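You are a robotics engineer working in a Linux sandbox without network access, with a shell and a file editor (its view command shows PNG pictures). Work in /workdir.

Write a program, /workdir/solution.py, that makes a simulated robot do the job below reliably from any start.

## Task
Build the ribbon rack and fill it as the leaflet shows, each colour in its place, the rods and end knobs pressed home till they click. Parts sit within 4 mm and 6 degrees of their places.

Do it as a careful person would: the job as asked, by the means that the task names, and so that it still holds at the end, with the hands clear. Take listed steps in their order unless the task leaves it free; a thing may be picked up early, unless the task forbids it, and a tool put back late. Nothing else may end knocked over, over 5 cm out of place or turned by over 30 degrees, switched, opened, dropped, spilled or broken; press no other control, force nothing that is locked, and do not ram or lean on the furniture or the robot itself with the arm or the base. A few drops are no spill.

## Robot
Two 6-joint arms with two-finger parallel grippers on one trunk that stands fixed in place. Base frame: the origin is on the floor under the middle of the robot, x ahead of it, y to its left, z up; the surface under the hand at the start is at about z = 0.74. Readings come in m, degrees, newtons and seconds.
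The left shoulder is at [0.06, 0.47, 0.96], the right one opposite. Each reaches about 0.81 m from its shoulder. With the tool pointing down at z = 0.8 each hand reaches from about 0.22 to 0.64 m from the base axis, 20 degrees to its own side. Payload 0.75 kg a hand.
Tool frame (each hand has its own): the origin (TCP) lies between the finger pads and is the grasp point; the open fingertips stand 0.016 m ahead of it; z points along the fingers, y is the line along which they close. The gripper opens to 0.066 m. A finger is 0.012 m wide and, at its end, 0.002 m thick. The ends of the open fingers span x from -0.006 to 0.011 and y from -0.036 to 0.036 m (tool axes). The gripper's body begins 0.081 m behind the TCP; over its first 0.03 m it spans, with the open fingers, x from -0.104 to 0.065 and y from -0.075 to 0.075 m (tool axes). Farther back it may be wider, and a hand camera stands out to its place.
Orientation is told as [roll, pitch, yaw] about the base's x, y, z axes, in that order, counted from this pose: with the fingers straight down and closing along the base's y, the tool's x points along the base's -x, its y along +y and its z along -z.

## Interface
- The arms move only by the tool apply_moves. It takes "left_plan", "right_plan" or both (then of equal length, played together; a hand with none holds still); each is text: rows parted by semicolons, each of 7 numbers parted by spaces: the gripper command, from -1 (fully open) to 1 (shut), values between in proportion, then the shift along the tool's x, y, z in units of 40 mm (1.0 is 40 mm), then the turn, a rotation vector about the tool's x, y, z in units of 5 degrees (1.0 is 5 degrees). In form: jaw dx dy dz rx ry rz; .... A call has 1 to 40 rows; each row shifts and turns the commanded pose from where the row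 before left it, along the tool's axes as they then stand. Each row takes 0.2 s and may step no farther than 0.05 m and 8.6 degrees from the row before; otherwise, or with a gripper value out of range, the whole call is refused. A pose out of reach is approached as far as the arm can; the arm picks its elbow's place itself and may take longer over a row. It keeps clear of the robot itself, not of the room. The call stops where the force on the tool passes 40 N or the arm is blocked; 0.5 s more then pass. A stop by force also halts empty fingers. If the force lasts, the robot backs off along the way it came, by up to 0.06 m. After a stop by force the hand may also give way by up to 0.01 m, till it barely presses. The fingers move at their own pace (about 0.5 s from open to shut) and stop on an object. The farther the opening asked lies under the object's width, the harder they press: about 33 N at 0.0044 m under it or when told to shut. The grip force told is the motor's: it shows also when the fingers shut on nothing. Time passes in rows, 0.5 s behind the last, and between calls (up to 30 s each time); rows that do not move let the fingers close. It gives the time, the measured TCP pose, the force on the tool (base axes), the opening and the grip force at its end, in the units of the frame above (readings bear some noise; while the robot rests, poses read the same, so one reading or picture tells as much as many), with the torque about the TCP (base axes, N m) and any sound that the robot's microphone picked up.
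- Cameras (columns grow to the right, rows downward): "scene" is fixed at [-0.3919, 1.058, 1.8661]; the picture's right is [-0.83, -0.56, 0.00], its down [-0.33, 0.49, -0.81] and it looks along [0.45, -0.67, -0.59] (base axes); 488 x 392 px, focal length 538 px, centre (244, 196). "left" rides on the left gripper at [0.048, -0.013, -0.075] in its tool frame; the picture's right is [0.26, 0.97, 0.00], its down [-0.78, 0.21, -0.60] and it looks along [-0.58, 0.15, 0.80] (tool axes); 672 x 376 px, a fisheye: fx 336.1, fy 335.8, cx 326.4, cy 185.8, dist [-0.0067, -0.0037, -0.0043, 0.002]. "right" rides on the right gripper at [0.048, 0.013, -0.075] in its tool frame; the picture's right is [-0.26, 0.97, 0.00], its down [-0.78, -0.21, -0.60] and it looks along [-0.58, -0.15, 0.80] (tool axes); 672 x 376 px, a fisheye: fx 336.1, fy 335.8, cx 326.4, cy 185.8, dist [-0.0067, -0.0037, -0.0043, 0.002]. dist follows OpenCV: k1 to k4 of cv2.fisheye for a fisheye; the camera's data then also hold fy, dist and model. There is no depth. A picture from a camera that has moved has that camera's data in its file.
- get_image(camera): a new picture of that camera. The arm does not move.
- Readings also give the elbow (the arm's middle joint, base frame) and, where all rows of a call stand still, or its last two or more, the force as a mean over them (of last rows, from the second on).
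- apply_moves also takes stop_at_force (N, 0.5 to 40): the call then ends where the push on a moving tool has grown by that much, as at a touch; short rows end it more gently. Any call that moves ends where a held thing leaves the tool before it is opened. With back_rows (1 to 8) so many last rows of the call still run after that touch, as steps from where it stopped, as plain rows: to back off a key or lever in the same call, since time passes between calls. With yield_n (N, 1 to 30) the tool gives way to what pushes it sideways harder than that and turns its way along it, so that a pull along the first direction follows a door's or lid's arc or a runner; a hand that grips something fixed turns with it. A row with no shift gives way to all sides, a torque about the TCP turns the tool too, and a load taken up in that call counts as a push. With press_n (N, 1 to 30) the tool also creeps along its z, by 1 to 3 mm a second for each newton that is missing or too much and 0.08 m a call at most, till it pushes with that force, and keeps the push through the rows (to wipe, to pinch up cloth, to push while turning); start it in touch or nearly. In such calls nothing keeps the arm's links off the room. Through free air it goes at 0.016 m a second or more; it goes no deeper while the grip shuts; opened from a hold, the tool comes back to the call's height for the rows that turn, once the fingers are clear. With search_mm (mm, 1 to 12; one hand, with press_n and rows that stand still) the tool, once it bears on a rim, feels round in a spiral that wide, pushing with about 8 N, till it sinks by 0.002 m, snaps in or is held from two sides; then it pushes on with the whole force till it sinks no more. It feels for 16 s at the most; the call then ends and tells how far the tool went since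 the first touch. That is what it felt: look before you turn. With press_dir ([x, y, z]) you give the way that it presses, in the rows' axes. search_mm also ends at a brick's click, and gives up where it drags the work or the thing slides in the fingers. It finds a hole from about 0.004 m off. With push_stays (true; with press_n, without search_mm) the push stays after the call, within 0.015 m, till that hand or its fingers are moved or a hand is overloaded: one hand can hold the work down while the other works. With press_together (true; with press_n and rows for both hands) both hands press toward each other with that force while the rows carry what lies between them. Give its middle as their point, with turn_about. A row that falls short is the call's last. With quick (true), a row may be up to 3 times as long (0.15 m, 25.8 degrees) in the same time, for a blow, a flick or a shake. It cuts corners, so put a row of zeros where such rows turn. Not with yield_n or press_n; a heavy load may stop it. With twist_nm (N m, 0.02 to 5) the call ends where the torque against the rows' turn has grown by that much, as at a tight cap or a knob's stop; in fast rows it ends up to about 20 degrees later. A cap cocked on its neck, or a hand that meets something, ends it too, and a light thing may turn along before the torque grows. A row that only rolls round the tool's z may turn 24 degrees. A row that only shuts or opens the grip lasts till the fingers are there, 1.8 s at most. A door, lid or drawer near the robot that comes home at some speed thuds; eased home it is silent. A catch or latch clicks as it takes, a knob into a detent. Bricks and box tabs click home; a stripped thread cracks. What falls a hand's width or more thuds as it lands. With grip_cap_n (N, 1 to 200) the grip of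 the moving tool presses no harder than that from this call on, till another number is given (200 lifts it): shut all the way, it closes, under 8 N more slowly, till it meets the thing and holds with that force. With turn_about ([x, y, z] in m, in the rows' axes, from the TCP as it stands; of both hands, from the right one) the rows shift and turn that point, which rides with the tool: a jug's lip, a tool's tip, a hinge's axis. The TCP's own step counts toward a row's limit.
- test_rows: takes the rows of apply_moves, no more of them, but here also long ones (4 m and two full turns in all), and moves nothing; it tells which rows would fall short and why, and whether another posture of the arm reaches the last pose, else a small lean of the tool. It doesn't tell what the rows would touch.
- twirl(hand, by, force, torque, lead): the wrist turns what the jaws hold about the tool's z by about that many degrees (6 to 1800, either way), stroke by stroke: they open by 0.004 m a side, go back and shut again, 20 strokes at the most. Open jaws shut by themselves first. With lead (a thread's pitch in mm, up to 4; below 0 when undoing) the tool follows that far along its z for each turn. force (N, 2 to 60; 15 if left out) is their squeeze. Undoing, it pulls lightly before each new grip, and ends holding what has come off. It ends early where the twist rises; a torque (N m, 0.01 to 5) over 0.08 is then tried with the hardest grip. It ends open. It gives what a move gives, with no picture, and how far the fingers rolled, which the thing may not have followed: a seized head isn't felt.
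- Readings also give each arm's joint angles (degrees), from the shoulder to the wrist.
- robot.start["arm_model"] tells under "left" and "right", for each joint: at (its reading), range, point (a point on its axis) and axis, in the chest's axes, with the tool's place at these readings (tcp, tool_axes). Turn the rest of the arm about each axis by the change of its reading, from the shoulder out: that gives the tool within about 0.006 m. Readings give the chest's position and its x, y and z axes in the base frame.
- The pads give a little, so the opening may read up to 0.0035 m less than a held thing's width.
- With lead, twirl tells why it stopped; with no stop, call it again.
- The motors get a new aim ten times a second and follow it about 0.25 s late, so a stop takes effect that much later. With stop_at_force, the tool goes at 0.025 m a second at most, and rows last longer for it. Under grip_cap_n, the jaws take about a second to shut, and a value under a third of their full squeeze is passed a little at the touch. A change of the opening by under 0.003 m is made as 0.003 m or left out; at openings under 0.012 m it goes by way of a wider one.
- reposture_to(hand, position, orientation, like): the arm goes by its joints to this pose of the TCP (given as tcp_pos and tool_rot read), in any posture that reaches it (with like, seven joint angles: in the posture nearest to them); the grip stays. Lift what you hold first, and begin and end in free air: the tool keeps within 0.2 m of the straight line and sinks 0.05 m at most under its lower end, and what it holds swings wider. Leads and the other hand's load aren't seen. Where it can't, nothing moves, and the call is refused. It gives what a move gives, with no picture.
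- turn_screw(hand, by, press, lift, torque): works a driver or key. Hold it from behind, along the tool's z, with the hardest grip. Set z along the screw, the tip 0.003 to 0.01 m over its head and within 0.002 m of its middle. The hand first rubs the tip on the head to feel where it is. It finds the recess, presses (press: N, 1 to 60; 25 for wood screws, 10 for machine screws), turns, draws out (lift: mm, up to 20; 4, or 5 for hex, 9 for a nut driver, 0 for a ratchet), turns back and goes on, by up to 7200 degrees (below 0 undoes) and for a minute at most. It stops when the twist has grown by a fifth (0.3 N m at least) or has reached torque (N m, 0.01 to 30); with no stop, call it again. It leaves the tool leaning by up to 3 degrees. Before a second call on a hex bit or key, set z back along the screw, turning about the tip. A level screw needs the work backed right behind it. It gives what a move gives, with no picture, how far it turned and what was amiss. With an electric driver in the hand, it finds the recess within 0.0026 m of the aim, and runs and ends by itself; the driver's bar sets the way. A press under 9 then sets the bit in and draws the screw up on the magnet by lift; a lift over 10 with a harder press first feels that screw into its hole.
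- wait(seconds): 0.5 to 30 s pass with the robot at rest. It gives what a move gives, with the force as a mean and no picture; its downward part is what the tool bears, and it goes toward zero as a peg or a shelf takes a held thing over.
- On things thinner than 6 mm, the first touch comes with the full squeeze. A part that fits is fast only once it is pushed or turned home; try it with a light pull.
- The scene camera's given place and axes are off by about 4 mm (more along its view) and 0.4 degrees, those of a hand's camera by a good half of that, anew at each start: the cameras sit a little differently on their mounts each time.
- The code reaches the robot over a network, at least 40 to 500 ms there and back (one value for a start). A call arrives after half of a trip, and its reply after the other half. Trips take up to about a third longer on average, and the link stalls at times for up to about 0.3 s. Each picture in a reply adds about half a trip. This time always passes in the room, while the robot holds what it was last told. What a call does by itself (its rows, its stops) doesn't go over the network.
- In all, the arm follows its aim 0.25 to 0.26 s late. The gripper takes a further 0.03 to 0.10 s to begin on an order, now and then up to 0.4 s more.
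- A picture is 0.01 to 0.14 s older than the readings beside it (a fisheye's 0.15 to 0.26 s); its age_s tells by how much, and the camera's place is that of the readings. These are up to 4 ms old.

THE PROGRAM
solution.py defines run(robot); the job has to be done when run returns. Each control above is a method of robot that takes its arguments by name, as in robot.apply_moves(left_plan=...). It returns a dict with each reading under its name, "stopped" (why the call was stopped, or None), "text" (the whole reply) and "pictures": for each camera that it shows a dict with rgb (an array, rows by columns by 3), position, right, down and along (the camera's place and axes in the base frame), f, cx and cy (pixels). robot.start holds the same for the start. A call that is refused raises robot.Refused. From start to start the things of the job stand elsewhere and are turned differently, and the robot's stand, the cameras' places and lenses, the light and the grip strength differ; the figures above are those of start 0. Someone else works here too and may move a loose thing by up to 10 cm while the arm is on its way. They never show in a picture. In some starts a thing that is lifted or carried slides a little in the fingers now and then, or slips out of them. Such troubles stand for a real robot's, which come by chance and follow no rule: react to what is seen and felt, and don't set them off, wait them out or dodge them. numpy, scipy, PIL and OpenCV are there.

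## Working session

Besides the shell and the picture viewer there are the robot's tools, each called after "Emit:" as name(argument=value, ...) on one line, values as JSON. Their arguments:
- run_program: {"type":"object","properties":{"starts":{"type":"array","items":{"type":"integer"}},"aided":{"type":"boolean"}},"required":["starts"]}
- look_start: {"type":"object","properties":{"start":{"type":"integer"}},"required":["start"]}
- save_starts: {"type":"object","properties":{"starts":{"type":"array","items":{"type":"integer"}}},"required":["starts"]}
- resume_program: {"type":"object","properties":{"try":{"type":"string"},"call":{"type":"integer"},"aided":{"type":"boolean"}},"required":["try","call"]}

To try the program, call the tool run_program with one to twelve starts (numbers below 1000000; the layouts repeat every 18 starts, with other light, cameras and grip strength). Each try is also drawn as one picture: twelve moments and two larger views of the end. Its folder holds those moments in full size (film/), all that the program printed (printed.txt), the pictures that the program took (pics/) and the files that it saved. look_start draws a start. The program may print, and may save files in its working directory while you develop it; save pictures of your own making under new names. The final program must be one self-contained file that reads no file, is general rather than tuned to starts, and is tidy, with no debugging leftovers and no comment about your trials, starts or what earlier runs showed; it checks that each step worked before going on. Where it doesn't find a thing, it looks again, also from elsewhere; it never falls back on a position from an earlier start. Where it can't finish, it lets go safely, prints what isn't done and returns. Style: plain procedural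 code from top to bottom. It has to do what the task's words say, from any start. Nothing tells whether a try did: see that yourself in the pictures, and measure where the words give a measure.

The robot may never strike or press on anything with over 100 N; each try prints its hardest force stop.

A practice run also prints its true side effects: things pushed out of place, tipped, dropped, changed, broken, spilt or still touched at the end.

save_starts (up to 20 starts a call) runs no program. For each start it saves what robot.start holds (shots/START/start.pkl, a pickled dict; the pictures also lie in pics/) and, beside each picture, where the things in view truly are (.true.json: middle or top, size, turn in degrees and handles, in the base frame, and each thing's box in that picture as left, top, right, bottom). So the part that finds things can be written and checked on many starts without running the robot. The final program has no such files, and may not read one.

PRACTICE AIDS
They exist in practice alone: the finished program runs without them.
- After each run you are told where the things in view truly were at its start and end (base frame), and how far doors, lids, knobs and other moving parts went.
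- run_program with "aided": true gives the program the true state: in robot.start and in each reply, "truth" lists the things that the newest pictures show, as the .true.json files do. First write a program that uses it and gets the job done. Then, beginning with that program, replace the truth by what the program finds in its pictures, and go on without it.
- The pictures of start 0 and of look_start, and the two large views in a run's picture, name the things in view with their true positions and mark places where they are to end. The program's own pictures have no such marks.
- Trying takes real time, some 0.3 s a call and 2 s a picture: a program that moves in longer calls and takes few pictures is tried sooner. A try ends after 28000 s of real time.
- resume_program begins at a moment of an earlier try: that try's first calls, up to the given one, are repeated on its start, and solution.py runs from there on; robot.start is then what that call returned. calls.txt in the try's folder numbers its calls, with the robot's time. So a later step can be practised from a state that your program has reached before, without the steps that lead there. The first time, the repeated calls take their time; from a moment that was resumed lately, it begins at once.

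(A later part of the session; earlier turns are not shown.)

```bash
cd /workdir/w; wc -l p*.py harness.py; cat p3_filter.py
```

```text
   148 p1_geom.py
   194 p2_shapes.py
   525 p3_filter.py
   279 p4_find.py
   205 p5_move.py
   166 p6_plan.py
   165 p7_grasp.py
   240 p8_job.py
   395 p9_main.py
    13 plot.py
    65 harness.py
  2395 total


# ---------------------------------------------------------------- the filter
# Each thing has a pose on its parent (None: the room) and six places in the covariance, for a small twist
# in its own frame. A hand's parent pose is what its readings and its arm's errors give.

ARM_SPREAD = np.r_[np.full(6, 2 * DEG), np.full(4, 0.7 * DEG), np.full(3, 10 * MM), np.full(3, 4 * MM),
                   np.full(3, 0.7 * DEG)]       # joint offsets, sag of four joints, arm's place, tool's place
WOBBLE = np.r_[np.full(3, 0.7 * MM), np.full(3, 0.2 * DEG)]     # what these errors leave unexplained
READ_MOUNT = {"left": from_twist(np.array([0.0477, -0.0126, -0.0738, -0.5434, -0.419, 1.2644])),
              "right": from_twist(np.array([0.0477, 0.0128, -0.0753, -0.448, -0.583, 1.7593]))}
MOUNT = {hand: pose(READ_MOUNT[hand][:3, :3], [0.048, 0.013 * SIDE[hand], -0.0757]) for hand in HANDS}

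things = {}
arms = {}
world = {}


def spread(mm, degrees, axes=None):
    """A covariance from spreads along and about some axes."""
    A = adjoint(pose(axes))
    return A @ np.diag(np.r_[np.ones(3) * mm * MM, np.ones(3) * degrees * DEG] ** 2) @ A.T


def reserve(count):
    size = len(world["cov"])
    world["cov"] = np.pad(world["cov"], (0, count))
    return slice(size, size + count)


def put(name, parent, T, cov, form=None):
    """Sets a thing's pose anew, forgetting what was known of it."""
    if name not in things:
        things[name] = {"at": reserve(6), "shape": form}
    thing = things[name]
    thing.update(parent=parent, pose=T, lost=False)
    world["cov"][thing["at"], :] = world["cov"][:, thing["at"]] = 0
    world["cov"][thing["at"], thing["at"]] = cov


def loosen(name, cov):
    world["cov"][things[name]["at"], things[name]["at"]] += cov


def relax(name, home, keep, cov):
    """Lets a thing's pose fall back toward a home, about which it varies by cov; keep is the share that stays."""
    thing = things[name]
    thing["pose"] = home @ from_twist(to_twist(inverse(home) @ thing["pose"]) * keep)
    world["cov"][thing["at"], :] *= keep
    world["cov"][:, thing["at"]] *= keep
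    loosen(name, cov * (1 - keep ** 2))


def true_tool(hand, read):
    """Where the tool is at a reading, and how that depends on the arm's errors (a twist in the room)."""
    errors = arms[hand]["errors"]
    q = joints_for(hand, read)
    ideal, points, axes = links(hand, q)
    weight = np.einsum("ij,ij->i", np.cross(ideal[:3, 3] - ideal[:3, 2] * 0.1 - points, Z), axes)
    sag = np.zeros((6, 4))
    sag[1:5] = np.diag(weight[1:5] / [0.5, 0.3, 0.1, 0.1])
    bent, points, axes = links(hand, q + (errors[:6] + sag @ errors[6:10]) / DEG)
    T = moved(bent @ inverse(ideal) @ read, errors[10:13]) @ from_twist(errors[13:])
    joints = np.column_stack([np.cross(points + errors[10:13], axes), axes]).T
    return T, np.hstack([joints, joints @ sag, np.eye(6, 3), adjoint(T)])


def ease(hand, T):
    """How many degrees the nearest joint is from a limit or a singular posture when the tool is truly at T;
    below 0, it is out of reach."""
    errors = arms[hand]["errors"]
    q = joints_for(hand, moved(T @ from_twist(-errors[13:]), -errors[10:13])) - errors[:6] / DEG
    return min(68 - q[1], q[2] - 26, 150 - q[2], 120 - abs(q[3]), q[4] - 12, 118 - q[4], 168 - abs(q[5]))


def where(name):
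    if name is None:
        return np.eye(4)
    return (arms[name]["tool"] if name in HANDS else where(things[name]["parent"])) @ things[name]["pose"]


def on(parent, name):
    """A thing's pose in another thing's frame."""
    return inverse(where(parent)) @ where(name)


def riding(name, carrier):
    return name is not None and (name == carrier or riding(things[name]["parent"], carrier))


def root(name):
    """The thing, on the table or in a hand, on which a thing rides."""
    parent = things[name]["parent"]
    return name if parent is None or parent in HANDS else root(parent)


def lost(name):
    return things[root(name)]["lost"]


def family(carrier):
    """A thing and all that rides on it."""
    return [name for name in things if riding(name, carrier)]


def dependence(name):
    """How a thing's pose, as a twist in the room, depends on the filter's state."""
    A = np.zeros((6, len(world["cov"])))
    while name is not None:
        A[:, things[name]["at"]] = adjoint(where(name))
        if name in HANDS:
            A[:, arms[name]["at"]] = arms[name]["slopes"]
        name = things[name]["parent"]
    return A


def relation(name, against):
    """How a thing's pose relative to another thing, as a twist in its own frame, depends on the state."""
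    return adjoint(inverse(where(name))) @ (dependence(name) - dependence(against))


def doubt(name, against):
    A = relation(name, against)
    return A @ world["cov"] @ A.T


def hand_over(name, parent):
    """Lets a thing ride on another parent from now on."""
    thing, A, cov = things[name], relation(name, parent), world["cov"]
    rows = A @ cov
    rows[:, thing["at"]] = rows @ A.T
    cov[thing["at"], :], cov[:, thing["at"]] = rows, rows.T
    thing.update(pose=on(parent, name), parent=parent)


def measure(name, against, T, cov):
    """Corrects the filter by a thing's pose on another thing, known to within cov."""
    A = relation(name, against)
    gain = world["cov"] @ A.T @ np.linalg.inv(A @ world["cov"] @ A.T + cov)
    correct(snapshot(), gain @ to_twist(inverse(on(against, name)) @ T))
    world["cov"] = world["cov"] - gain @ (A @ world["cov"])


def snapshot():
    return {n: t["pose"] for n, t in things.items()}, {h: a["errors"] for h, a in arms.items()}


def correct(start, change):
    """Sets the state to a snapshot plus a change."""
    for name, T in start[0].items():
        step = change[things[name]["at"]]
        things[name]["pose"] = T @ from_twist(step) if step.any() else T
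    for hand, arm in arms.items():
        arm["errors"] = start[1][hand] + change[arm["at"]]
        arm["tool"], arm["slopes"] = true_tool(hand, arm["read"])


def note_pose(hand, read):
    """Takes a new reading of a tool's pose; the unexplained error is renewed as the arm moves."""
    arm = arms[hand]
    distance, angle = apart(arm["read"], read)
    relax(hand, np.eye(4), np.exp(-(distance + angle * 0.003) / 0.06 - 0.01), np.diag(WOBBLE ** 2))
    arm["read"] = read
    arm["tool"], arm["slopes"] = true_tool(hand, read)


def read_pose(reply, hand):
    roll, pitch, yaw = reply[hand + "_tool_rot"]
    return pose(turn(Z, yaw) @ turn(Y, pitch) @ turn(X, roll) @ DOWN, reply[hand + "_tcp_pos"])


def note_gap(hand, gap):
    arms[hand]["gap"] = gap
    for side in (-1, 1):
        things[f"{hand} finger {side}"]["pose"] = pose(None, Y * side * gap / 2)


def start_filter(reply):
    for table in (things, arms, world):
        table.clear()
    world.update(cov=np.zeros((0, 0)), white={})
    for hand in HANDS:
        read = read_pose(reply, hand)
        arm = arms[hand] = {"at": reserve(len(ARM_SPREAD)), "errors": np.zeros(len(ARM_SPREAD)), "read": read}
        arm["tool"], arm["slopes"] = true_tool(hand, read)
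        cov = np.diag(ARM_SPREAD ** 2)
        tip = np.hstack([np.eye(3), -skew(read[:3, 3])]) @ arm["slopes"]      # the tool's place is off by a few mm only
        gain = cov @ tip.T @ np.linalg.inv(tip @ cov @ tip.T + np.eye(3) * (9 * MM) ** 2)
        world["cov"][arm["at"], arm["at"]] = cov - gain @ tip @ cov
        put(hand, None, np.eye(4), np.diag(WOBBLE ** 2), hand_shape())
        put(hand + " eye", hand, MOUNT[hand], spread(2.2, 0.25))
        for side in (-1, 1):
            put(f"{hand} finger {side}", hand, np.eye(4), spread(0, 0), finger_shape(side, True))
        note_gap(hand, reply[hand + "_finger_gap"])


# ---------------------------------------------------------------- pictures

# log(red / green), log(blue / green) against the table's grey: mean, spread along and across the way from
# grey to that mean; then the least and the most brightness against the table's.
COLOURS = {
    "beech": (0.26, -0.44, 0.11, 0.05, 0.3, 3.0), "walnut": (0.36, -0.32, 0.12, 0.055, 0.08, 1.1),
    "felt": (-0.42, -0.28, 0.14, 0.07, 0.15, 1.5), "plywood": (0.27, -0.33, 0.1, 0.05, 0.2, 1.1),
    "finger": (0.03, -0.06, 0.08, 0.08, 0.0, 0.75), "black": (0.02, -0.04, 0.07, 0.07, 0.0, 0.75),
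    "red": (1.0, -0.02, 0.3, 0.12, 0.1, 2.0), "orange": (0.55, -0.85, 0.25, 0.12, 0.2, 2.5),
    "yellow": (0.16, -1.1, 0.35, 0.1, 0.2, 2.5), "green": (-0.65, -0.62, 0.25, 0.12, 0.1, 2.0),
    "blue": (-0.5, 0.5, 0.22, 0.12, 0.1, 2.0), "purple": (0.42, 0.72, 0.25, 0.12, 0.1, 2.0),
    "pink": (0.58, 0.24, 0.2, 0.1, 0.25, 2.5), "teal": (-0.85, -0.06, 0.3, 0.09, 0.1, 2.0)}
NO_MARKS = np.zeros((0, 4))


def project(lens, points):
    """Pixels of points in the camera's frame."""
    radius = np.hypot(points[..., 0], points[..., 1]) + 1e-12
    angle = np.arctan2(radius, points[..., 2])
    scale = angle * np.polyval(np.r_[lens["dist"][::-1], 1], np.minimum(angle, 1.4) ** 2) / radius
    return points[..., :2] * scale[..., None] * [lens["f"], lens["fy"]] + [lens["cx"], lens["cy"]]


def pixel_step(lens, points, directions):
    """Pixels that points move for each metre along directions."""
    return (project(lens, points + directions * 1e-5) - project(lens, points)) / 1e-5


def in_frame(view, pixels, border=3):
    size = np.array(view["image"].shape[1::-1])
    inside = ((pixels > border) & (pixels < size - 1 - border)).all(-1)
    return inside & (np.linalg.norm(pixels - [view["lens"]["cx"], view["lens"]["cy"]], axis=-1) < 345)


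def sample(image, pixels):
    flat = pixels.reshape(-1, 2).astype(np.float32)
    rows = np.pad(flat, ((0, -len(flat) % 256 + 256), (0, 0))).reshape(-1, 256, 2)
    values = cv2.remap(image, rows, None, cv2.INTER_LINEAR, borderMode=cv2.BORDER_REPLICATE)
    return values.reshape(-1, *image.shape[2:])[:len(flat)].reshape(pixels.shape[:-1] + image.shape[2:])


def tint(rgb):
    """Two logarithmic colour ratios and the logarithm of the brightness."""
    logs = np.log(rgb + 8.0)
    return np.stack([logs[..., 0] - logs[..., 1], logs[..., 2] - logs[..., 1], np.log(rgb.mean(-1) + 2.0)], -1)


def likeness(tints, colour):
    """From 0 to 1: how well tints (against the table's) go with a colour."""
    if colour == "ribbon":
        return np.max([likeness(tints, one) for one in set(SPOOL_COLOURS) - {"black"}], axis=0)
    red, blue, along, across, dark, bright = COLOURS[colour]
    way = unit([red, blue])
    a, b = tints[..., 0] - red, tints[..., 1] - blue
    off = ((a * way[0] + b * way[1]) / along) ** 2 + ((b * way[0] - a * way[1]) / across) ** 2
    light = np.maximum(0, np.maximum(np.log(dark + 1e-3) - tints[..., 2], tints[..., 2] - np.log(bright)))
    return 1 / (1 + ((off + (light / 0.1) ** 2) / 6) ** 2)


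def crosses(solid, eye, rays, lengths):
    """Which rays from the eye pass through a solid before they end."""
    skin = 0.3 * MM
    if "planes" in solid:
        planes, offsets, near, far = solid["planes"], solid["offsets"] - skin, 0, lengths
    else:
        axis, start = solid["axis"], eye - solid["start"]
        planes = np.array([-axis, axis])
        offsets = planes @ solid["start"] + [-skin, solid["length"] - skin]
        flat, start = rays - np.outer(rays @ axis, axis), start - axis * (start @ axis)
        a, b = (flat ** 2).sum(1) + 1e-12, flat @ start
        root = np.sqrt(np.maximum(b * b - a * (start @ start - (solid["radius"] - skin) ** 2), 0))
        near, far = np.maximum((-b - root) / a, 0), np.minimum((-b + root) / a, lengths)
    slopes = rays @ planes.T + 1e-12
    meets = (offsets - planes @ eye) / slopes
    return np.maximum(near, np.where(slopes < 0, meets, -9).max(1)) < np.minimum(far, np.where(slopes > 0, meets, 9).min(1))


def hidden(hand, points, names):
    """Which points, in the frame of a hand's camera, lie behind one of these things."""
    lengths = np.linalg.norm(points, axis=1)
    rays = points / lengths[:, None]
    covered = np.zeros(len(points), bool)
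    camera = inverse(where(hand + " eye"))
    for name in names if len(points) else ():
        T = camera @ where(name)
        eye = inverse(T)[:3, 3]
        for solid in things[name]["shape"]["solids"]:
            centre = apply(T, solid["centre"])
            ahead = rays @ centre
            near = np.flatnonzero((centre @ centre - np.maximum(ahead, 0) ** 2 < solid["reach"] ** 2)
                                  & (lengths > ahead - solid["reach"]) & ~covered)
            if len(near):
                covered[near] = crosses(solid, eye, rays[near] @ T[:3, :3], lengths[near])
    return covered


def facing_edges(form, eye):
    """The edge points of a shape that face an eye: place, direction, way out, kind (OUTLINE if against the
    background), the spacing that they stand for and the edge's rounding."""
    rows = [form["edges"]]
    for solid in form["solids"]:
        if solid.get("sides"):
            axis, to_eye = solid["axis"], eye - solid["start"]
            to_eye = to_eye - axis * (to_eye @ axis)
            cosine = min(solid["radius"] / np.linalg.norm(to_eye), 1)
            for side in (-1, 1):
                out = unit(to_eye) * cosine + side * np.cross(axis, unit(to_eye)) * np.sqrt(1 - cosine ** 2)
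                a = (solid["start"] + out * solid["radius"]) / MM
                rows.append(straight_edge(a, a + axis * solid["length"] / MM, out + 0.3 * unit(to_eye),
                                          out - 0.3 * unit(to_eye), OUTLINE))
    rows = np.vstack(rows)
    sight = eye - rows[:, :3]
    sight /= np.linalg.norm(sight, axis=1)[:, None]
    a, b, kind = (sight * rows[:, 6:9]).sum(1), (sight * rows[:, 9:12]).sum(1), rows[:, 12]
    if form["colour"] == "finger":
        return rows[:, :3], rows[:, 3:6], rows[:, 6:9], np.full(len(rows), OUTLINE), rows[:, 13], rows[:, 14]
    outline = (a * b < 0) & (kind != HOLLOW)
    keep = outline | ((kind == CREASE) & (np.minimum(a, b) > 0.12)) | ((kind == HOLLOW) & (a > 0.25))
    corner = (rows[:, 6:9] + rows[:, 9:12]) / (1 + (rows[:, 6:9] * rows[:, 9:12]).sum(1))[:, None]
    out = np.where(outline[:, None], rows[:, 6:9] * abs(b)[:, None] + rows[:, 9:12] * abs(a)[:, None], corner)
    out /= np.linalg.norm(out, axis=1)[:, None]
    points = rows[:, :3] + (out - corner) * rows[:, 14:]
    out = np.where((kind == HOLLOW)[:, None], rows[:, 9:12], out)
    return points[keep], rows[keep, 3:6], out[keep], np.where(outline, OUTLINE, kind)[keep], *rows[keep, 13:].T


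def visible_edges(view, names):
    """The edge points of these things that the picture should show, some 4 pixels apart."""
    hand, lens = view["hand"], view["lens"]
    camera = inverse(where(hand + " eye"))
    found = []
    for number, name in enumerate(names):
        T = camera @ where(name)
        local, along, out, kind, spacing, rounding = facing_edges(things[name]["shape"], inverse(T)[:3, 3])
        points, out = apply(T, local), out @ T[:3, :3].T
        pixels, runs = project(lens, points), pixel_step(lens, points, along @ T[:3, :3].T)
        speed = np.linalg.norm(runs, axis=1) + 1e-9
        normals = runs[:, ::-1] * [-1, 1] / speed[:, None]
        normals *= np.sign((pixel_step(lens, points, out) * normals).sum(1))[:, None]
        keep = in_frame(view, pixels) & (points[:, 2] > 0) & (spacing * speed > 3)
        keep &= name.startswith(hand) | (sample(view["fingers"], pixels) < 0.5)
        distances = np.linalg.norm(points, axis=1)
        corners = points * (1 - 4 * MM * (kind == HOLLOW) / distances)[:, None] + out * 0.42 * rounding[:, None]
        beyond = (corners + out * 0.008 * distances[:, None]) * 3
        found.append(np.column_stack([local, corners, beyond, pixels, normals, kind, np.full(len(kind), number)])[keep])
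    found = np.vstack(found)
    solid = [name for name, thing in things.items() if thing["shape"] and not lost(name) and name != hand]
    fingers = [name for name in solid if name.startswith(hand)]
    colours = np.array([things[name]["shape"]["colour"] for name in names])[found[:, 14].astype(int)]
    for colour in ("walnut", "beech"):
        rows = np.flatnonzero((colours == colour) & (found[:, 13] == OUTLINE))
        alike = [name for name in solid if things[name]["shape"]["colour"] == colour]
        found[rows[hidden(hand, found[rows, 6:9], alike)], 13] = FAINT
    covered = hidden(hand, found[:, 3:6], set(solid) - set(fingers))
    found = found[~covered & ~(hidden(hand, found[:, 3:6], fingers) & (colours != "finger"))]
    return {"local": found[:, :3], "pixels": found[:, 9:11], "normals": found[:, 11:13], "kind": found[:, 13],
            "thing": found[:, 14].astype(int)}


def paint(view, names, grow):
    """A mask of where these things lie in the picture, grown by some pixels."""
    mask = np.zeros(view["image"].shape[:2], np.uint8)
    camera = inverse(where(view["hand"] + " eye"))
    for name in names:
        for solid in things[name]["shape"]["solids"]:
            corners = apply(camera @ where(name), solid["corners"])
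            corners = corners[corners[:, 2] > 0.002]
            if len(corners) > 2:
                rim = corners[cv2.convexHull((corners[:, :2] / corners[:, 2:]).astype(np.float32), returnPoints=False)[:, 0]]
                steps = np.linspace(0, 1, 6, endpoint=False)[:, None]
                rim = (rim[:, None] * (1 - steps) + np.roll(rim, -1, 0)[:, None] * steps).reshape(-1, 3)
                cv2.fillPoly(mask, [project(view["lens"], rim).round().astype(np.int32)], 1)
    return cv2.dilate(mask, cv2.getStructuringElement(cv2.MORPH_ELLIPSE, (2 * grow + 1,) * 2)).astype(np.float32)


def edge_candidates(view, edges, names, widths):
    """Across each edge point, the three likeliest edges of the picture: offsets and scores."""
    reach = np.ceil(widths.max()) + 3
    steps = np.arange(-reach, reach + 0.1, 0.5)
    normals = edges["normals"][:, None]
    line = edges["pixels"][:, None] + steps[:, None] * normals
    rgb = sum(sample(view["image"], line + side * normals[..., ::-1] * [-1, 1]) for side in (-1, 0, 1)) / 3
    slope = np.linalg.norm(rgb[:, 2:] - rgb[:, :-2], axis=2)[:, 2:-2]
    before, peak, after = slope[:, :-2], slope[:, 1:-1], slope[:, 2:]
    inner, outer = rgb[:, :-8], rgb[:, 8:]
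    offsets = steps[4:-4] + np.clip(0.25 * (before - after) / np.minimum(before - 2 * peak + after, -1e-6), -0.25, 0.25)
    contrast = np.linalg.norm(inner - outer, axis=2) / (inner.mean(2) + outer.mean(2) + 50)
    score = np.clip(contrast / 0.12, 0, 1) * np.clip(peak / 5, 0, 1) * (0.8 + 0.2 * peak / (peak.max(1, keepdims=True) + 1e-6))
    tints = [tint(side) - view["white"] for side in (inner, outer)]
    for number, name in enumerate(names):
        rows = edges["thing"] == number
        inside, outside = (likeness(t[rows], things[name]["shape"]["colour"]) for t in tints)
        kind, darker = edges["kind"][rows, None], (tints[1] - tints[0])[rows, :, 2] < -0.03
        score[rows] *= np.select([(kind == OUTLINE) | (kind == FAINT), kind == CREASE],
                                 [(0.1 + 0.9 * inside) * (1 - 0.4 * outside), 0.7 * np.minimum(inside, outside)],
                                 (0.2 + 0.8 * inside) * darker)
    score *= (peak > before) & (peak >= after) & (abs(offsets) < widths[:, None])
    best = np.argsort(-score, axis=1)[:, :3]
    return np.take_along_axis(offsets, best, 1), np.take_along_axis(score, best, 1)


def edge_slopes(view, edges, relative):
    """How far the edge points have moved across their edges, and how that depends on their things' twists."""
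    T = np.array(relative)[edges["thing"]]
    points = np.einsum("nij,nj->ni", T[:, :3, :3], edges["local"]) + T[:, :3, 3]
    pixels = project(view["lens"], points)
    pull = np.column_stack([((project(view["lens"], points + T[:, :3, k] * 1e-5) - pixels) * edges["normals"]).sum(1)
                            for k in range(3)]) / 1e-5
    return ((pixels - edges["pixels"]) * edges["normals"]).sum(1), np.hstack([pull, np.cross(edges["local"], pull)])


def settle(view, names):
    """Fits these things' edges to the picture and corrects the filter's poses. Gives the covariance that
    follows and each thing's marks: for each edge point its pixel, its kind and whether it was found."""
    eye, count = view["hand"] + " eye", len(names)
    start, cov = snapshot(), world["cov"]
    model_error = block_diag(*[spread(0.08, 0.1) if "finger" in name else spread(0.15, 0.1) for name in names])
    extra, change, after = np.zeros(6 * count), np.zeros(len(cov)), None
    for stage in range(4):
        A = np.vstack([relation(name, eye) for name in names])
        before = A @ cov @ A.T + model_error
        edges = visible_edges(view, names)
        thing = edges["thing"]
        if len(thing) == 0:
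            return cov, {name: NO_MARKS for name in names}
        slopes = edge_slopes(view, edges, [on(eye, name) for name in names])[1]
        own = before.reshape(count, 6, count, 6)[np.arange(count), :, np.arange(count)]
        doubts = np.sqrt(np.einsum("ni,nij,nj->n", slopes, own[thing], slopes))
        widths = np.clip((3 * doubts + 2).clip(0, 18) / 2 ** stage, 3, None)
        offsets, scores = edge_candidates(view, edges, names, widths)
        for sharpen in (0.6, 0.4, 0.28):
            relative = [on(eye, name) @ from_twist(extra[6 * k:6 * k + 6]) for k, name in enumerate(names)]
            gone, slopes = edge_slopes(view, edges, relative)
            misses = offsets - gone[:, None]
            weights = scores / (1 + (misses / (widths * sharpen)[:, None]) ** 2) ** 2
            best = weights.argmax(1)[:, None]
            miss, weight, score = (np.take_along_axis(v, best, 1)[:, 0] for v in (misses, weights, scores))
            weighted = slopes * (weight / (widths * 0.3) ** 2)[:, None]
            H = block_diag(*[weighted[thing == k].T @ slopes[thing == k] for k in range(count)])
            pull = np.concatenate([weighted[thing == k].T @ miss[thing == k] for k in range(count)])
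            mixing = np.linalg.inv(np.eye(6 * count) + H @ before)
            force = mixing @ (pull + H @ (A @ change + extra))
            change, extra = cov @ (A.T @ force), model_error @ force
            correct(start, change)
        if widths.max() <= 3:
            break
    after = cov - cov @ A.T @ (mixing @ H) @ A @ cov
    good = (abs(miss) < 1.2) & (score > 0.15)
    return (after + after.T) / 2, {name: np.column_stack([edges["pixels"], edges["kind"], good])[thing == k]
                                   for k, name in enumerate(names)}


def support(marks, kinds=(OUTLINE, HOLLOW, FAINT)):
    """How many edge points of these kinds should show, and which share of them was found."""
    marks = marks[np.isin(marks[:, 2], kinds)]
    count = np.where((marks[:, 2] == FAINT) & (marks[:, 3] == 0), 0.35, 1).sum()
    return count, marks[:, 3].sum() / max(1, count)


def agreement(marks, name):
    """For a thing and all that rides on it: edge points found less those missed, and the share found."""
    points, share = support(np.vstack([NO_MARKS] + [rows for other, rows in marks.items() if riding(other, name)]))
    return points * (2 * share - 1), share if points >= 12 else 1


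def pixel_doubts(view, names):
    """For each thing of which the picture should show enough: by how many pixels its edges may be off."""
    eye, edges = view["hand"] + " eye", visible_edges(view, names)
    slopes = edge_slopes(view, edges, [on(eye, name) for name in names])[1]
    own = [slopes[edges["thing"] == k] for k in range(len(names))]
    return {name: np.sqrt(((rows @ doubt(name, eye)) * rows).sum(1).mean())
            for name, rows in zip(names, own) if len(rows) >= 6}


def fit(view, sought=()):
    """Corrects the filter by a picture, beginning with the sought things and those whose places in it are best
    known, each with all that rides on it. Things whose edges aren't where they should be are left out."""
    hand, view["marks"] = view["hand"], {}
    unseen = (OTHER[hand], hand) if arms[hand]["gap"] < 8 * MM else OTHER[hand]
    left = [name for name, thing in things.items() if thing["shape"] and len(thing["shape"]["edges"])
            and not lost(name) and not name.startswith(unseen)]
    for first in (True, False):
        doubts = pixel_doubts(view, left) if left else {}
        least = min([value for name, value in doubts.items() if things[name]["parent"] != hand], default=0)
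        limit = np.clip(1.25 * least, 5, 12) if first and not sought else 5
        roots = {root(name) for name, value in doubts.items() if value < limit}
        names = [name for name in doubts if root(name) in roots or any(riding(name, one) for one in sought)]
        left = [name for name in doubts if name not in names]
        start = snapshot()
        while names:
            cov, marks = settle(view, names)
            view["marks"].update(marks)
            poor = [name for name in names if support(marks[name])[1] < (0.5 if doubts[name] < 3 else 0.65)
                    or root(name) not in sought and agreement(marks, root(name))[1] < 0.6]
            if not poor:
                world["cov"] = cov
                break
            correct(start, np.zeros(len(cov)))
            names = [name for name in names if name not in poor]


def plane_pixels(view, points):
    """Pixels of points of the room, and whether the picture shows them past the fingers."""
    local = apply(inverse(where(view["hand"] + " eye")), points)
    pixels = project(view["lens"], local)
    return pixels, in_frame(view, pixels) & (local[..., 2] > 0) & (sample(view["fingers"], pixels) < 0.5)


def make_view(hand, picture):
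    """Takes in a hand's picture with the reading that comes with it."""
    axes = np.column_stack([picture["right"], picture["down"], picture["along"]])
    u, _, v = np.linalg.svd(axes)
    note_pose(hand, pose(u @ v, picture["position"]) @ inverse(READ_MOUNT[hand]))
    view = {"hand": hand, "marks": {}, "lens": {key: picture[key] for key in ("f", "fy", "cx", "cy", "dist")},
            "image": cv2.GaussianBlur(picture["rgb"].astype(np.float32), (0, 0), 0.6)}
    fingers = [f"{hand} finger {side}" for side in (-1, 1)]
    view["fingers"] = paint(view, fingers, 5 if hand in world["white"] else 16)
    xs, ys = np.meshgrid(np.arange(0.3, 0.66, 0.008), np.arange(-0.6, 0.55, 0.008))
    pixels, shown = plane_pixels(view, np.column_stack([xs.ravel(), ys.ravel(), np.full(xs.size, TABLE)]))
    tints = tint(sample(view["image"], pixels[shown]))
    tints = tints[(tints[:, 2] > np.log(55)) & (tints[:, 2] < np.log(215))]
    white = world["white"].get(hand, np.array([0, 0.03, np.log(130)]))
    for window in (0.06, 0.04) if hand in world["white"] else (0.22, 0.12, 0.06):
        grey = tints[np.linalg.norm(tints[:, :2] - white[:2], axis=1) < window]
        if len(grey) > 150:
            white = np.median(grey, axis=0)
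    world["white"].setdefault(hand, white)
    view["white"] = white.astype(np.float32)
    return view
```

```bash
cd /workdir/w; cat p4_find.py
```

```text
# ---------------------------------------------------------------- finding things

def footprints(group, T, eye, height, size, cell):
    """For each colour of some shapes that lie at T: where the eye sees it, cast on a level plane."""
    labels = np.zeros((size, size), np.uint8)
    colours = sorted({form["colour"] for form, _ in group})
    for form, place in group:
        for solid in form["solids"]:
            rays = apply(T @ place, solid["corners"]) - eye
            cast = eye[:2] + rays[:, :2] * (height - eye[2]) / np.minimum(rays[:, 2:], -0.02)
            corners = cv2.convexHull(((cast - T[:2, 3]) / cell + size // 2).astype(np.float32))
            cv2.fillConvexPoly(labels, (corners * 16).astype(np.int32), colours.index(form["colour"]) + 1, shift=4)
    return {colour: (labels == k + 1).astype(np.float32) for k, colour in enumerate(colours)}


def scan(view, group, rest, centre, reach, yaws, cell, known=()):
    """Slides and turns a group of shapes over the picture, as it lies level in a resting pose. Gives the
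    best pose for each turn with its score (1 at the most), the best first. known: things that cover their places."""
    eye = where(view["hand"] + " eye")[:3, 3]
    radius = max(np.linalg.norm(apply(place, solid["corners"]), axis=1).max()
                 for form, place in group for solid in form["solids"])
    half = int((radius * 1.3 + 0.012) / cell)
    steps = np.arange(-int(reach / cell) - half, int(reach / cell) + half + 1) * cell
    grid = np.stack(np.broadcast_arrays(centre[0] + steps, centre[1] + steps[:, None], rest[2, 3]), -1)
    pixels, shown = plane_pixels(view, grid)
    shown &= sample(paint(view, known, 2), pixels) < 0.5
    tints = tint(sample(view["image"], pixels)) - view["white"]
    evidence = {colour: ((2 * likeness(tints, colour) - 1) * shown).astype(np.float32)
                for colour in {form["colour"] for form, _ in group}}
    band = np.ones((2 * int(np.clip(radius / 12 / cell, 2, 3)) + 1,) * 2)
    results = []
    for yaw in yaws:
        T = pose(turn(Z, yaw), [centre[0], centre[1], 0]) @ rest
        scores = 0
        for colour, inside in footprints(group, T, eye, rest[2, 3], 2 * half + 1, cell).items():
            rim, around = inside - cv2.erode(inside, band), cv2.dilate(inside, band) - inside
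            template = sum(share * mask / (mask.sum() + 1) for share, mask in ((0.3, inside), (0.3, rim), (-0.4, around)))
            scores = scores + cv2.matchTemplate(evidence[colour], template, cv2.TM_CCORR) / len(evidence)
        _, score, _, (column, row) = cv2.minMaxLoc(scores)
        results.append((score, moved(T, [steps[column + half], steps[row + half], 0])))
    return sorted(results, key=lambda result: -result[0])


def seen(marks, name, share=0.6, count=12, kinds=(OUTLINE, HOLLOW, FAINT)):
    points, found = support(marks.get(name, NO_MARKS), kinds)
    return points >= count and found >= share


def save_filter():
    return snapshot(), world["cov"].copy(), {n: (t["parent"], t["lost"]) for n, t in things.items()}


def restore_filter(saved):
    world["cov"] = saved[1].copy()
    for name, (parent, lost) in saved[2].items():
        things[name].update(parent=parent, lost=lost)
    correct(saved[0], np.zeros(len(saved[1])))


def find_eye(view):
    """Finds how a camera sits on its hand by the fingers' outlines. Gives the share of them that was found."""
    hand, fits = view["hand"], []
    eye, fingers = hand + " eye", [f"{hand} finger {side}" for side in (-1, 1)]
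    for step in np.ndindex(3, 3, 3):
        put(eye, hand, moved(MOUNT[hand], (np.array(step) - 1) * 3 * MM), spread(1.5, 0.2))
        share = support(np.vstack(list(settle(view, fingers)[1].values())))[1]
        fits.append((share - apart(MOUNT[hand], things[eye]["pose"])[0] * 4, things[eye]["pose"]))
    share, T = max(fits, key=lambda option: option[0])
    put(eye, hand, pose(MOUNT[hand][:3, :3], T[:3, 3]), spread(0.8, 0.25))
    fit(view, fingers)
    view["fingers"] = paint(view, fingers, 5)
    return share


def freedom(name):
    """The frame, given in a thing's own, in whose xy plane it may slide: that of the pads, or the level."""
    if things[name]["parent"] in HANDS:
        return inverse(things[name]["pose"]) @ pose(turn(X, 90), [0.0025, 0, 0.008])
    return pose(where(name)[:3, :3].T)


def unsettle(name, mm, degrees):
    """Allows for a thing having slid."""
    A, tilt = adjoint(freedom(name)), degrees / 4 * (things[name]["parent"] in HANDS)
    loosen(name, A @ spread([mm, mm, 0], [tilt, tilt, degrees]) @ A.T)


def joined(marks):
    """The marks of several pictures, by thing."""
    return {name: np.vstack([one.get(name, NO_MARKS) for one in marks]) for name in things if any(name in one for one in marks)}


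def fit_all(views, sought):
    for view in views:
        fit(view, sought)
    return joined([view["marks"] for view in views])


def second_guess(views, name, before, sought, steps):
    """Tries whether a thing fits the pictures better some steps off (along, across and round), starting from
    the filter as it was before them. Gives the filter from which the better fit starts."""
    first, first_marks = save_filter(), [view["marks"] for view in views]
    shown = [[other for other in marks if riding(other, name)] for marks in first_marks]
    mm, degrees = (6, 12) if things[name]["parent"] in HANDS else (12, 4 if name in HOLDERS else 12)
    best = -np.inf, None
    for x, y, z in steps:
        restore_filter(before)
        F, marks = freedom(name), []
        things[name]["pose"] = things[name]["pose"] @ F @ shift(x * mm, y * mm, 0) @ pose(turn(Z, z * degrees)) @ inverse(F)
        unsettle(name, mm * 0.6, degrees * 0.6)
        for view, names in zip(views, shown):
            if names:
                world["cov"], found = settle(view, names)
                marks.append(found)
        score, share = agreement(joined(marks), name)
        if score > best[0]:
            best = score, things[name]["pose"]
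        if share > 0.87 and score > 30:
            break
    restore_filter(before)
    things[name]["pose"] = best[1]
    unsettle(name, mm * 0.6, degrees * 0.6)
    guess = save_filter()
    if agreement(fit_all(views, sought), name)[0] > max(0, agreement(joined(first_marks), name)[0]) * 1.1 + 8:
        return guess
    restore_filter(first)
    for view, marks in zip(views, first_marks):
        view["marks"] = marks
    return before


def follow(views, names):
    """Corrects the filter by some pictures, minding that these things may have slid. Gives the marks."""
    sought = list(dict.fromkeys(root(name) for name in names if not lost(name)))
    before = save_filter()
    marks = fit_all(views, sought)
    near = [(x, y, 0) for x in (0, -1, 1) for y in (0, -1, 1)] + [(0, 0, -1), (0, 0, 1)]
    far = [(x, y, z) for z in sorted(range(-8, 9), key=abs) for x, y in ((0, 0), (2, 0), (-2, 0), (0, 2), (0, -2))]
    for name in sought:
        for share, steps in [(0.8, near)] + [(0.65, far)] * (things[name]["parent"] in HANDS):
            if agreement(marks, name)[1] < share:
                before = second_guess(views, name, before, sought, steps)
                marks = joined([view["marks"] for view in views])
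    return marks


HOLDERS = ("mat", "tray", "base")
SPOOL_HOMES = [(x, y, 34) for x in (-98, 0, 98) for y in (84, 28, -28, -84)]
RODS, KNOBS, SPOOLS = ([f"{kind} {k + 1}" for k in range(n)] for kind, n in (("rod", 3), ("knob", 3), ("spool", 12)))
LEAFLET = [("red", "orange", "yellow", "green", "blue"), ("purple", "pink", "purple", "pink"), ("teal", "black", "teal")]
SPOOL_COLOURS = [colour for row in LEAFLET for colour in row]


def add_parts():
    """Enters all things, as not yet found, with the parts in their holders."""
    for name, form in (("mat", mat_shape()), ("tray", tray_shape()), ("base", base_shape()), ("bar", bar_shape()),
                       ("stand", stand_shape())):
        put(name, None, np.eye(4), spread(0, 0), form)
        things[name]["lost"] = True
    put("slab", None, np.eye(4), spread(0, 0), slab_shape())
    put("upright", "mat", shift(-0.3, -0.6, 7 + TENON), spread([0.5, 0.3, 0.1], [0.3, 0.1, 0.2]), upright_shape())
    for name, home, end in zip(RODS, ROD_HOMES, ROD_ENDS):
        put(name, "mat", shift(*home), spread([0.3, 0.7, 0.2], [0.2, 0, 0.3]), rod_shape(end))
    for name, home in zip(KNOBS, KNOB_HOMES):
        put(name, "mat", shift(*home), spread([0.3, 0.7, 0.2], [0.3, 0, 0.5]), knob_shape())
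    for name, home in zip(SPOOLS, SPOOL_HOMES):
        put(name, "tray", shift(*home), spread([0.3, 0.7, 0.2], [0.3, 0, 0.3]), spool_shape("ribbon"))


def read_colours(view):
    """Adds what the picture shows of each spool's colour to its votes."""
    camera = where(view["hand"] + " eye")
    for name in SPOOLS:
        T = where(name)
        up = unit((inverse(T) @ camera)[:3, 3] * [1, 0, 1])
        rim = np.array([turn(Y, a) @ up * SPOOL_RADIUS * MM + Y * y * MM for a in range(-40, 41, 10) for y in (-3, 0, 3)])
        pixels, shown = plane_pixels(view, apply(T, rim))
        tints = tint(sample(view["image"], pixels[shown])) - view["white"]
        votes = np.array([likeness(tints, colour).sum() for colour in SPOOL_COLOURS])
        things[name]["votes"] = things[name].get("votes", 0) + votes
    rows, columns = linear_sum_assignment([-np.sqrt(things[name]["votes"]) for name in SPOOLS])
    for row, column in zip(rows, columns):
        things[SPOOLS[row]]["shape"]["colour"] = SPOOL_COLOURS[column]
        things[SPOOLS[row]]["sure"] = things[SPOOLS[row]]["votes"][column] > max(8, 0.8 * things[SPOOLS[row]]["votes"].max())


def try_poses(view, name, candidates, cov):
    """Fits a thing to the picture from each of some poses in the room, and keeps the fit with the most
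    edge points found. A thing that is about where it was known to be corrects the arm's errors too."""
    eye, saved, best = view["hand"] + " eye", save_filter(), None
    for T in candidates:
        off = to_twist(inverse(where(name)) @ T)
        if lost(name) or off @ np.linalg.solve(doubt(name, eye) + cov(T) + spread(3, 2), off) > 16:
            put(name, None, T, cov(T))
        else:
            measure(name, eye, inverse(where(eye)) @ T, cov(T) + spread(3, 2))
        fit(view, [name])
        score = agreement(view["marks"], name)[0]
        if best is None or score > best[0]:
            best = score, view["marks"], save_filter()
        restore_filter(saved)
    restore_filter(best[2])
    view["marks"] = best[1]
    return saved


def level(mm, degrees, up=0.1, tilt=0.05):
    """The covariance of a thing that lies on something level, as a function of its pose."""
    return lambda T: spread([mm, mm, up], [tilt, tilt, degrees], T[:3, :3].T)


def find_holder(view, name, centre, yaws):
    """Looks for the mat, the tray or the base, with the parts that are on it."""
    parts = sorted(family(name)[1:], key=lambda part: on(name, part)[2, 3])
    group = [(things[one]["shape"], on(name, one)) for one in [name] + parts]
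    rest = pose(None, [0, 0, TABLE + BASE_SIZE[2] * MM * (name == "base")])
    T = scan(view, group, rest, centre, 0.2, yaws, 5 * MM)[0][1]
    T = scan(view, group, rest, T[:2, 3], 0.05, heading(T) + np.arange(-6, 7, 2), 3 * MM)[0][1]
    bare = name == "base" and not parts
    saved = try_poses(view, name, [T @ pose(turn(Z, yaw)) for yaw in ((0, 90, 180, 270) if bare else (0,))], level(8, 3))
    marks = view["marks"]
    shown = [part for part in parts if seen(marks, part, 0, 8)]
    if (seen(marks, name, 0.7, 50) and 2 * sum(seen(marks, part, 0.6, 8) for part in shown) >= len(shown)
            and (not bare or seen(marks, name, 0.6, 30, [HOLLOW]))):
        return True
    restore_filter(saved)
    return False


def rests(name):
    """The ways a part can lie on something level: its pose over that, and through how many degrees it may be turned."""
    if name == "bar":
        return [(shift(0, 0, BAR_FOOT), 180), (shift(0, 0, 7) @ pose(turn(Y, 90)), 360)]
    if name == "upright":
        return [(shift(0, 0, TENON), 360)] + [(shift(0, 0, UPRIGHT_HALF) @ pose(turn(X, a)), 360) for a in (90, -90)]
    if name in RODS:
        return [(shift(0, 0, 11.2) @ pose(turn(X, 3.5)), 360)]
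    radius, half = (SPOOL_RADIUS, SPOOL_WIDTH / 2) if name in SPOOLS else (KNOB_RADIUS, KNOB_HALF)
    flat = [(shift(0, 0, half) @ pose(turn(X, a)), 1) for a in ((90,) if name in SPOOLS else (90, -90))]
    return flat + [(shift(0, 0, radius), 180 if name in SPOOLS else 360)]


def ground(points):
    """The height of the table, or of the holder that lies on it, under the highest placed of some points."""
    height = TABLE
    for name in HOLDERS:
        plate = things[name]["shape"]["solids"][0]["corners"]
        local = apply(inverse(where(name)), points)
        if not lost(name) and ((local > plate.min(0)) & (local < plate.max(0)))[:, :2].all(1).any():
            height = max(height, apply(where(name), plate)[:, 2].max())
    return height


def find_loose(view, name, centre):
    """Looks for a part that lies about by itself."""
    things[name].update(parent=None, pose=where(name), lost=True)
    form, eye = things[name]["shape"], where(view["hand"] + " eye")[:3, 3]
    alike = [other for other, thing in things.items() if thing["shape"] and thing["shape"]["colour"] == form["colour"]
             and not lost(other) and other not in HOLDERS] + ["tray"] * (name == "bar")
    candidates = []
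    for rest, turns in rests(name):
        found = scan(view, [(form, np.eye(4))], moved(rest, Z * (TABLE + 4 * MM)), centre, 0.18, range(0, turns, 10),
                     2 * MM, alike)
        kept = []
        for score, T in found:
            if len(kept) < 3 and score > 0.1 and all(apart(T, other)[0] > 0.012 or apart(T, other)[1] > 25 for other in kept):
                kept.append(T)
        for T in kept:
            rise = ground(T[None, :3, 3]) - TABLE - 4 * MM
            candidates.append(moved(T, (eye - T[:3, 3]) * rise / (eye[2] - T[2, 3])))
    if not candidates:
        return False
    saved = try_poses(view, name, candidates, level(4, 6, 3, 6))
    if seen(view["marks"], name, 0.7, 14):
        return True
    restore_filter(saved)
    return False
```

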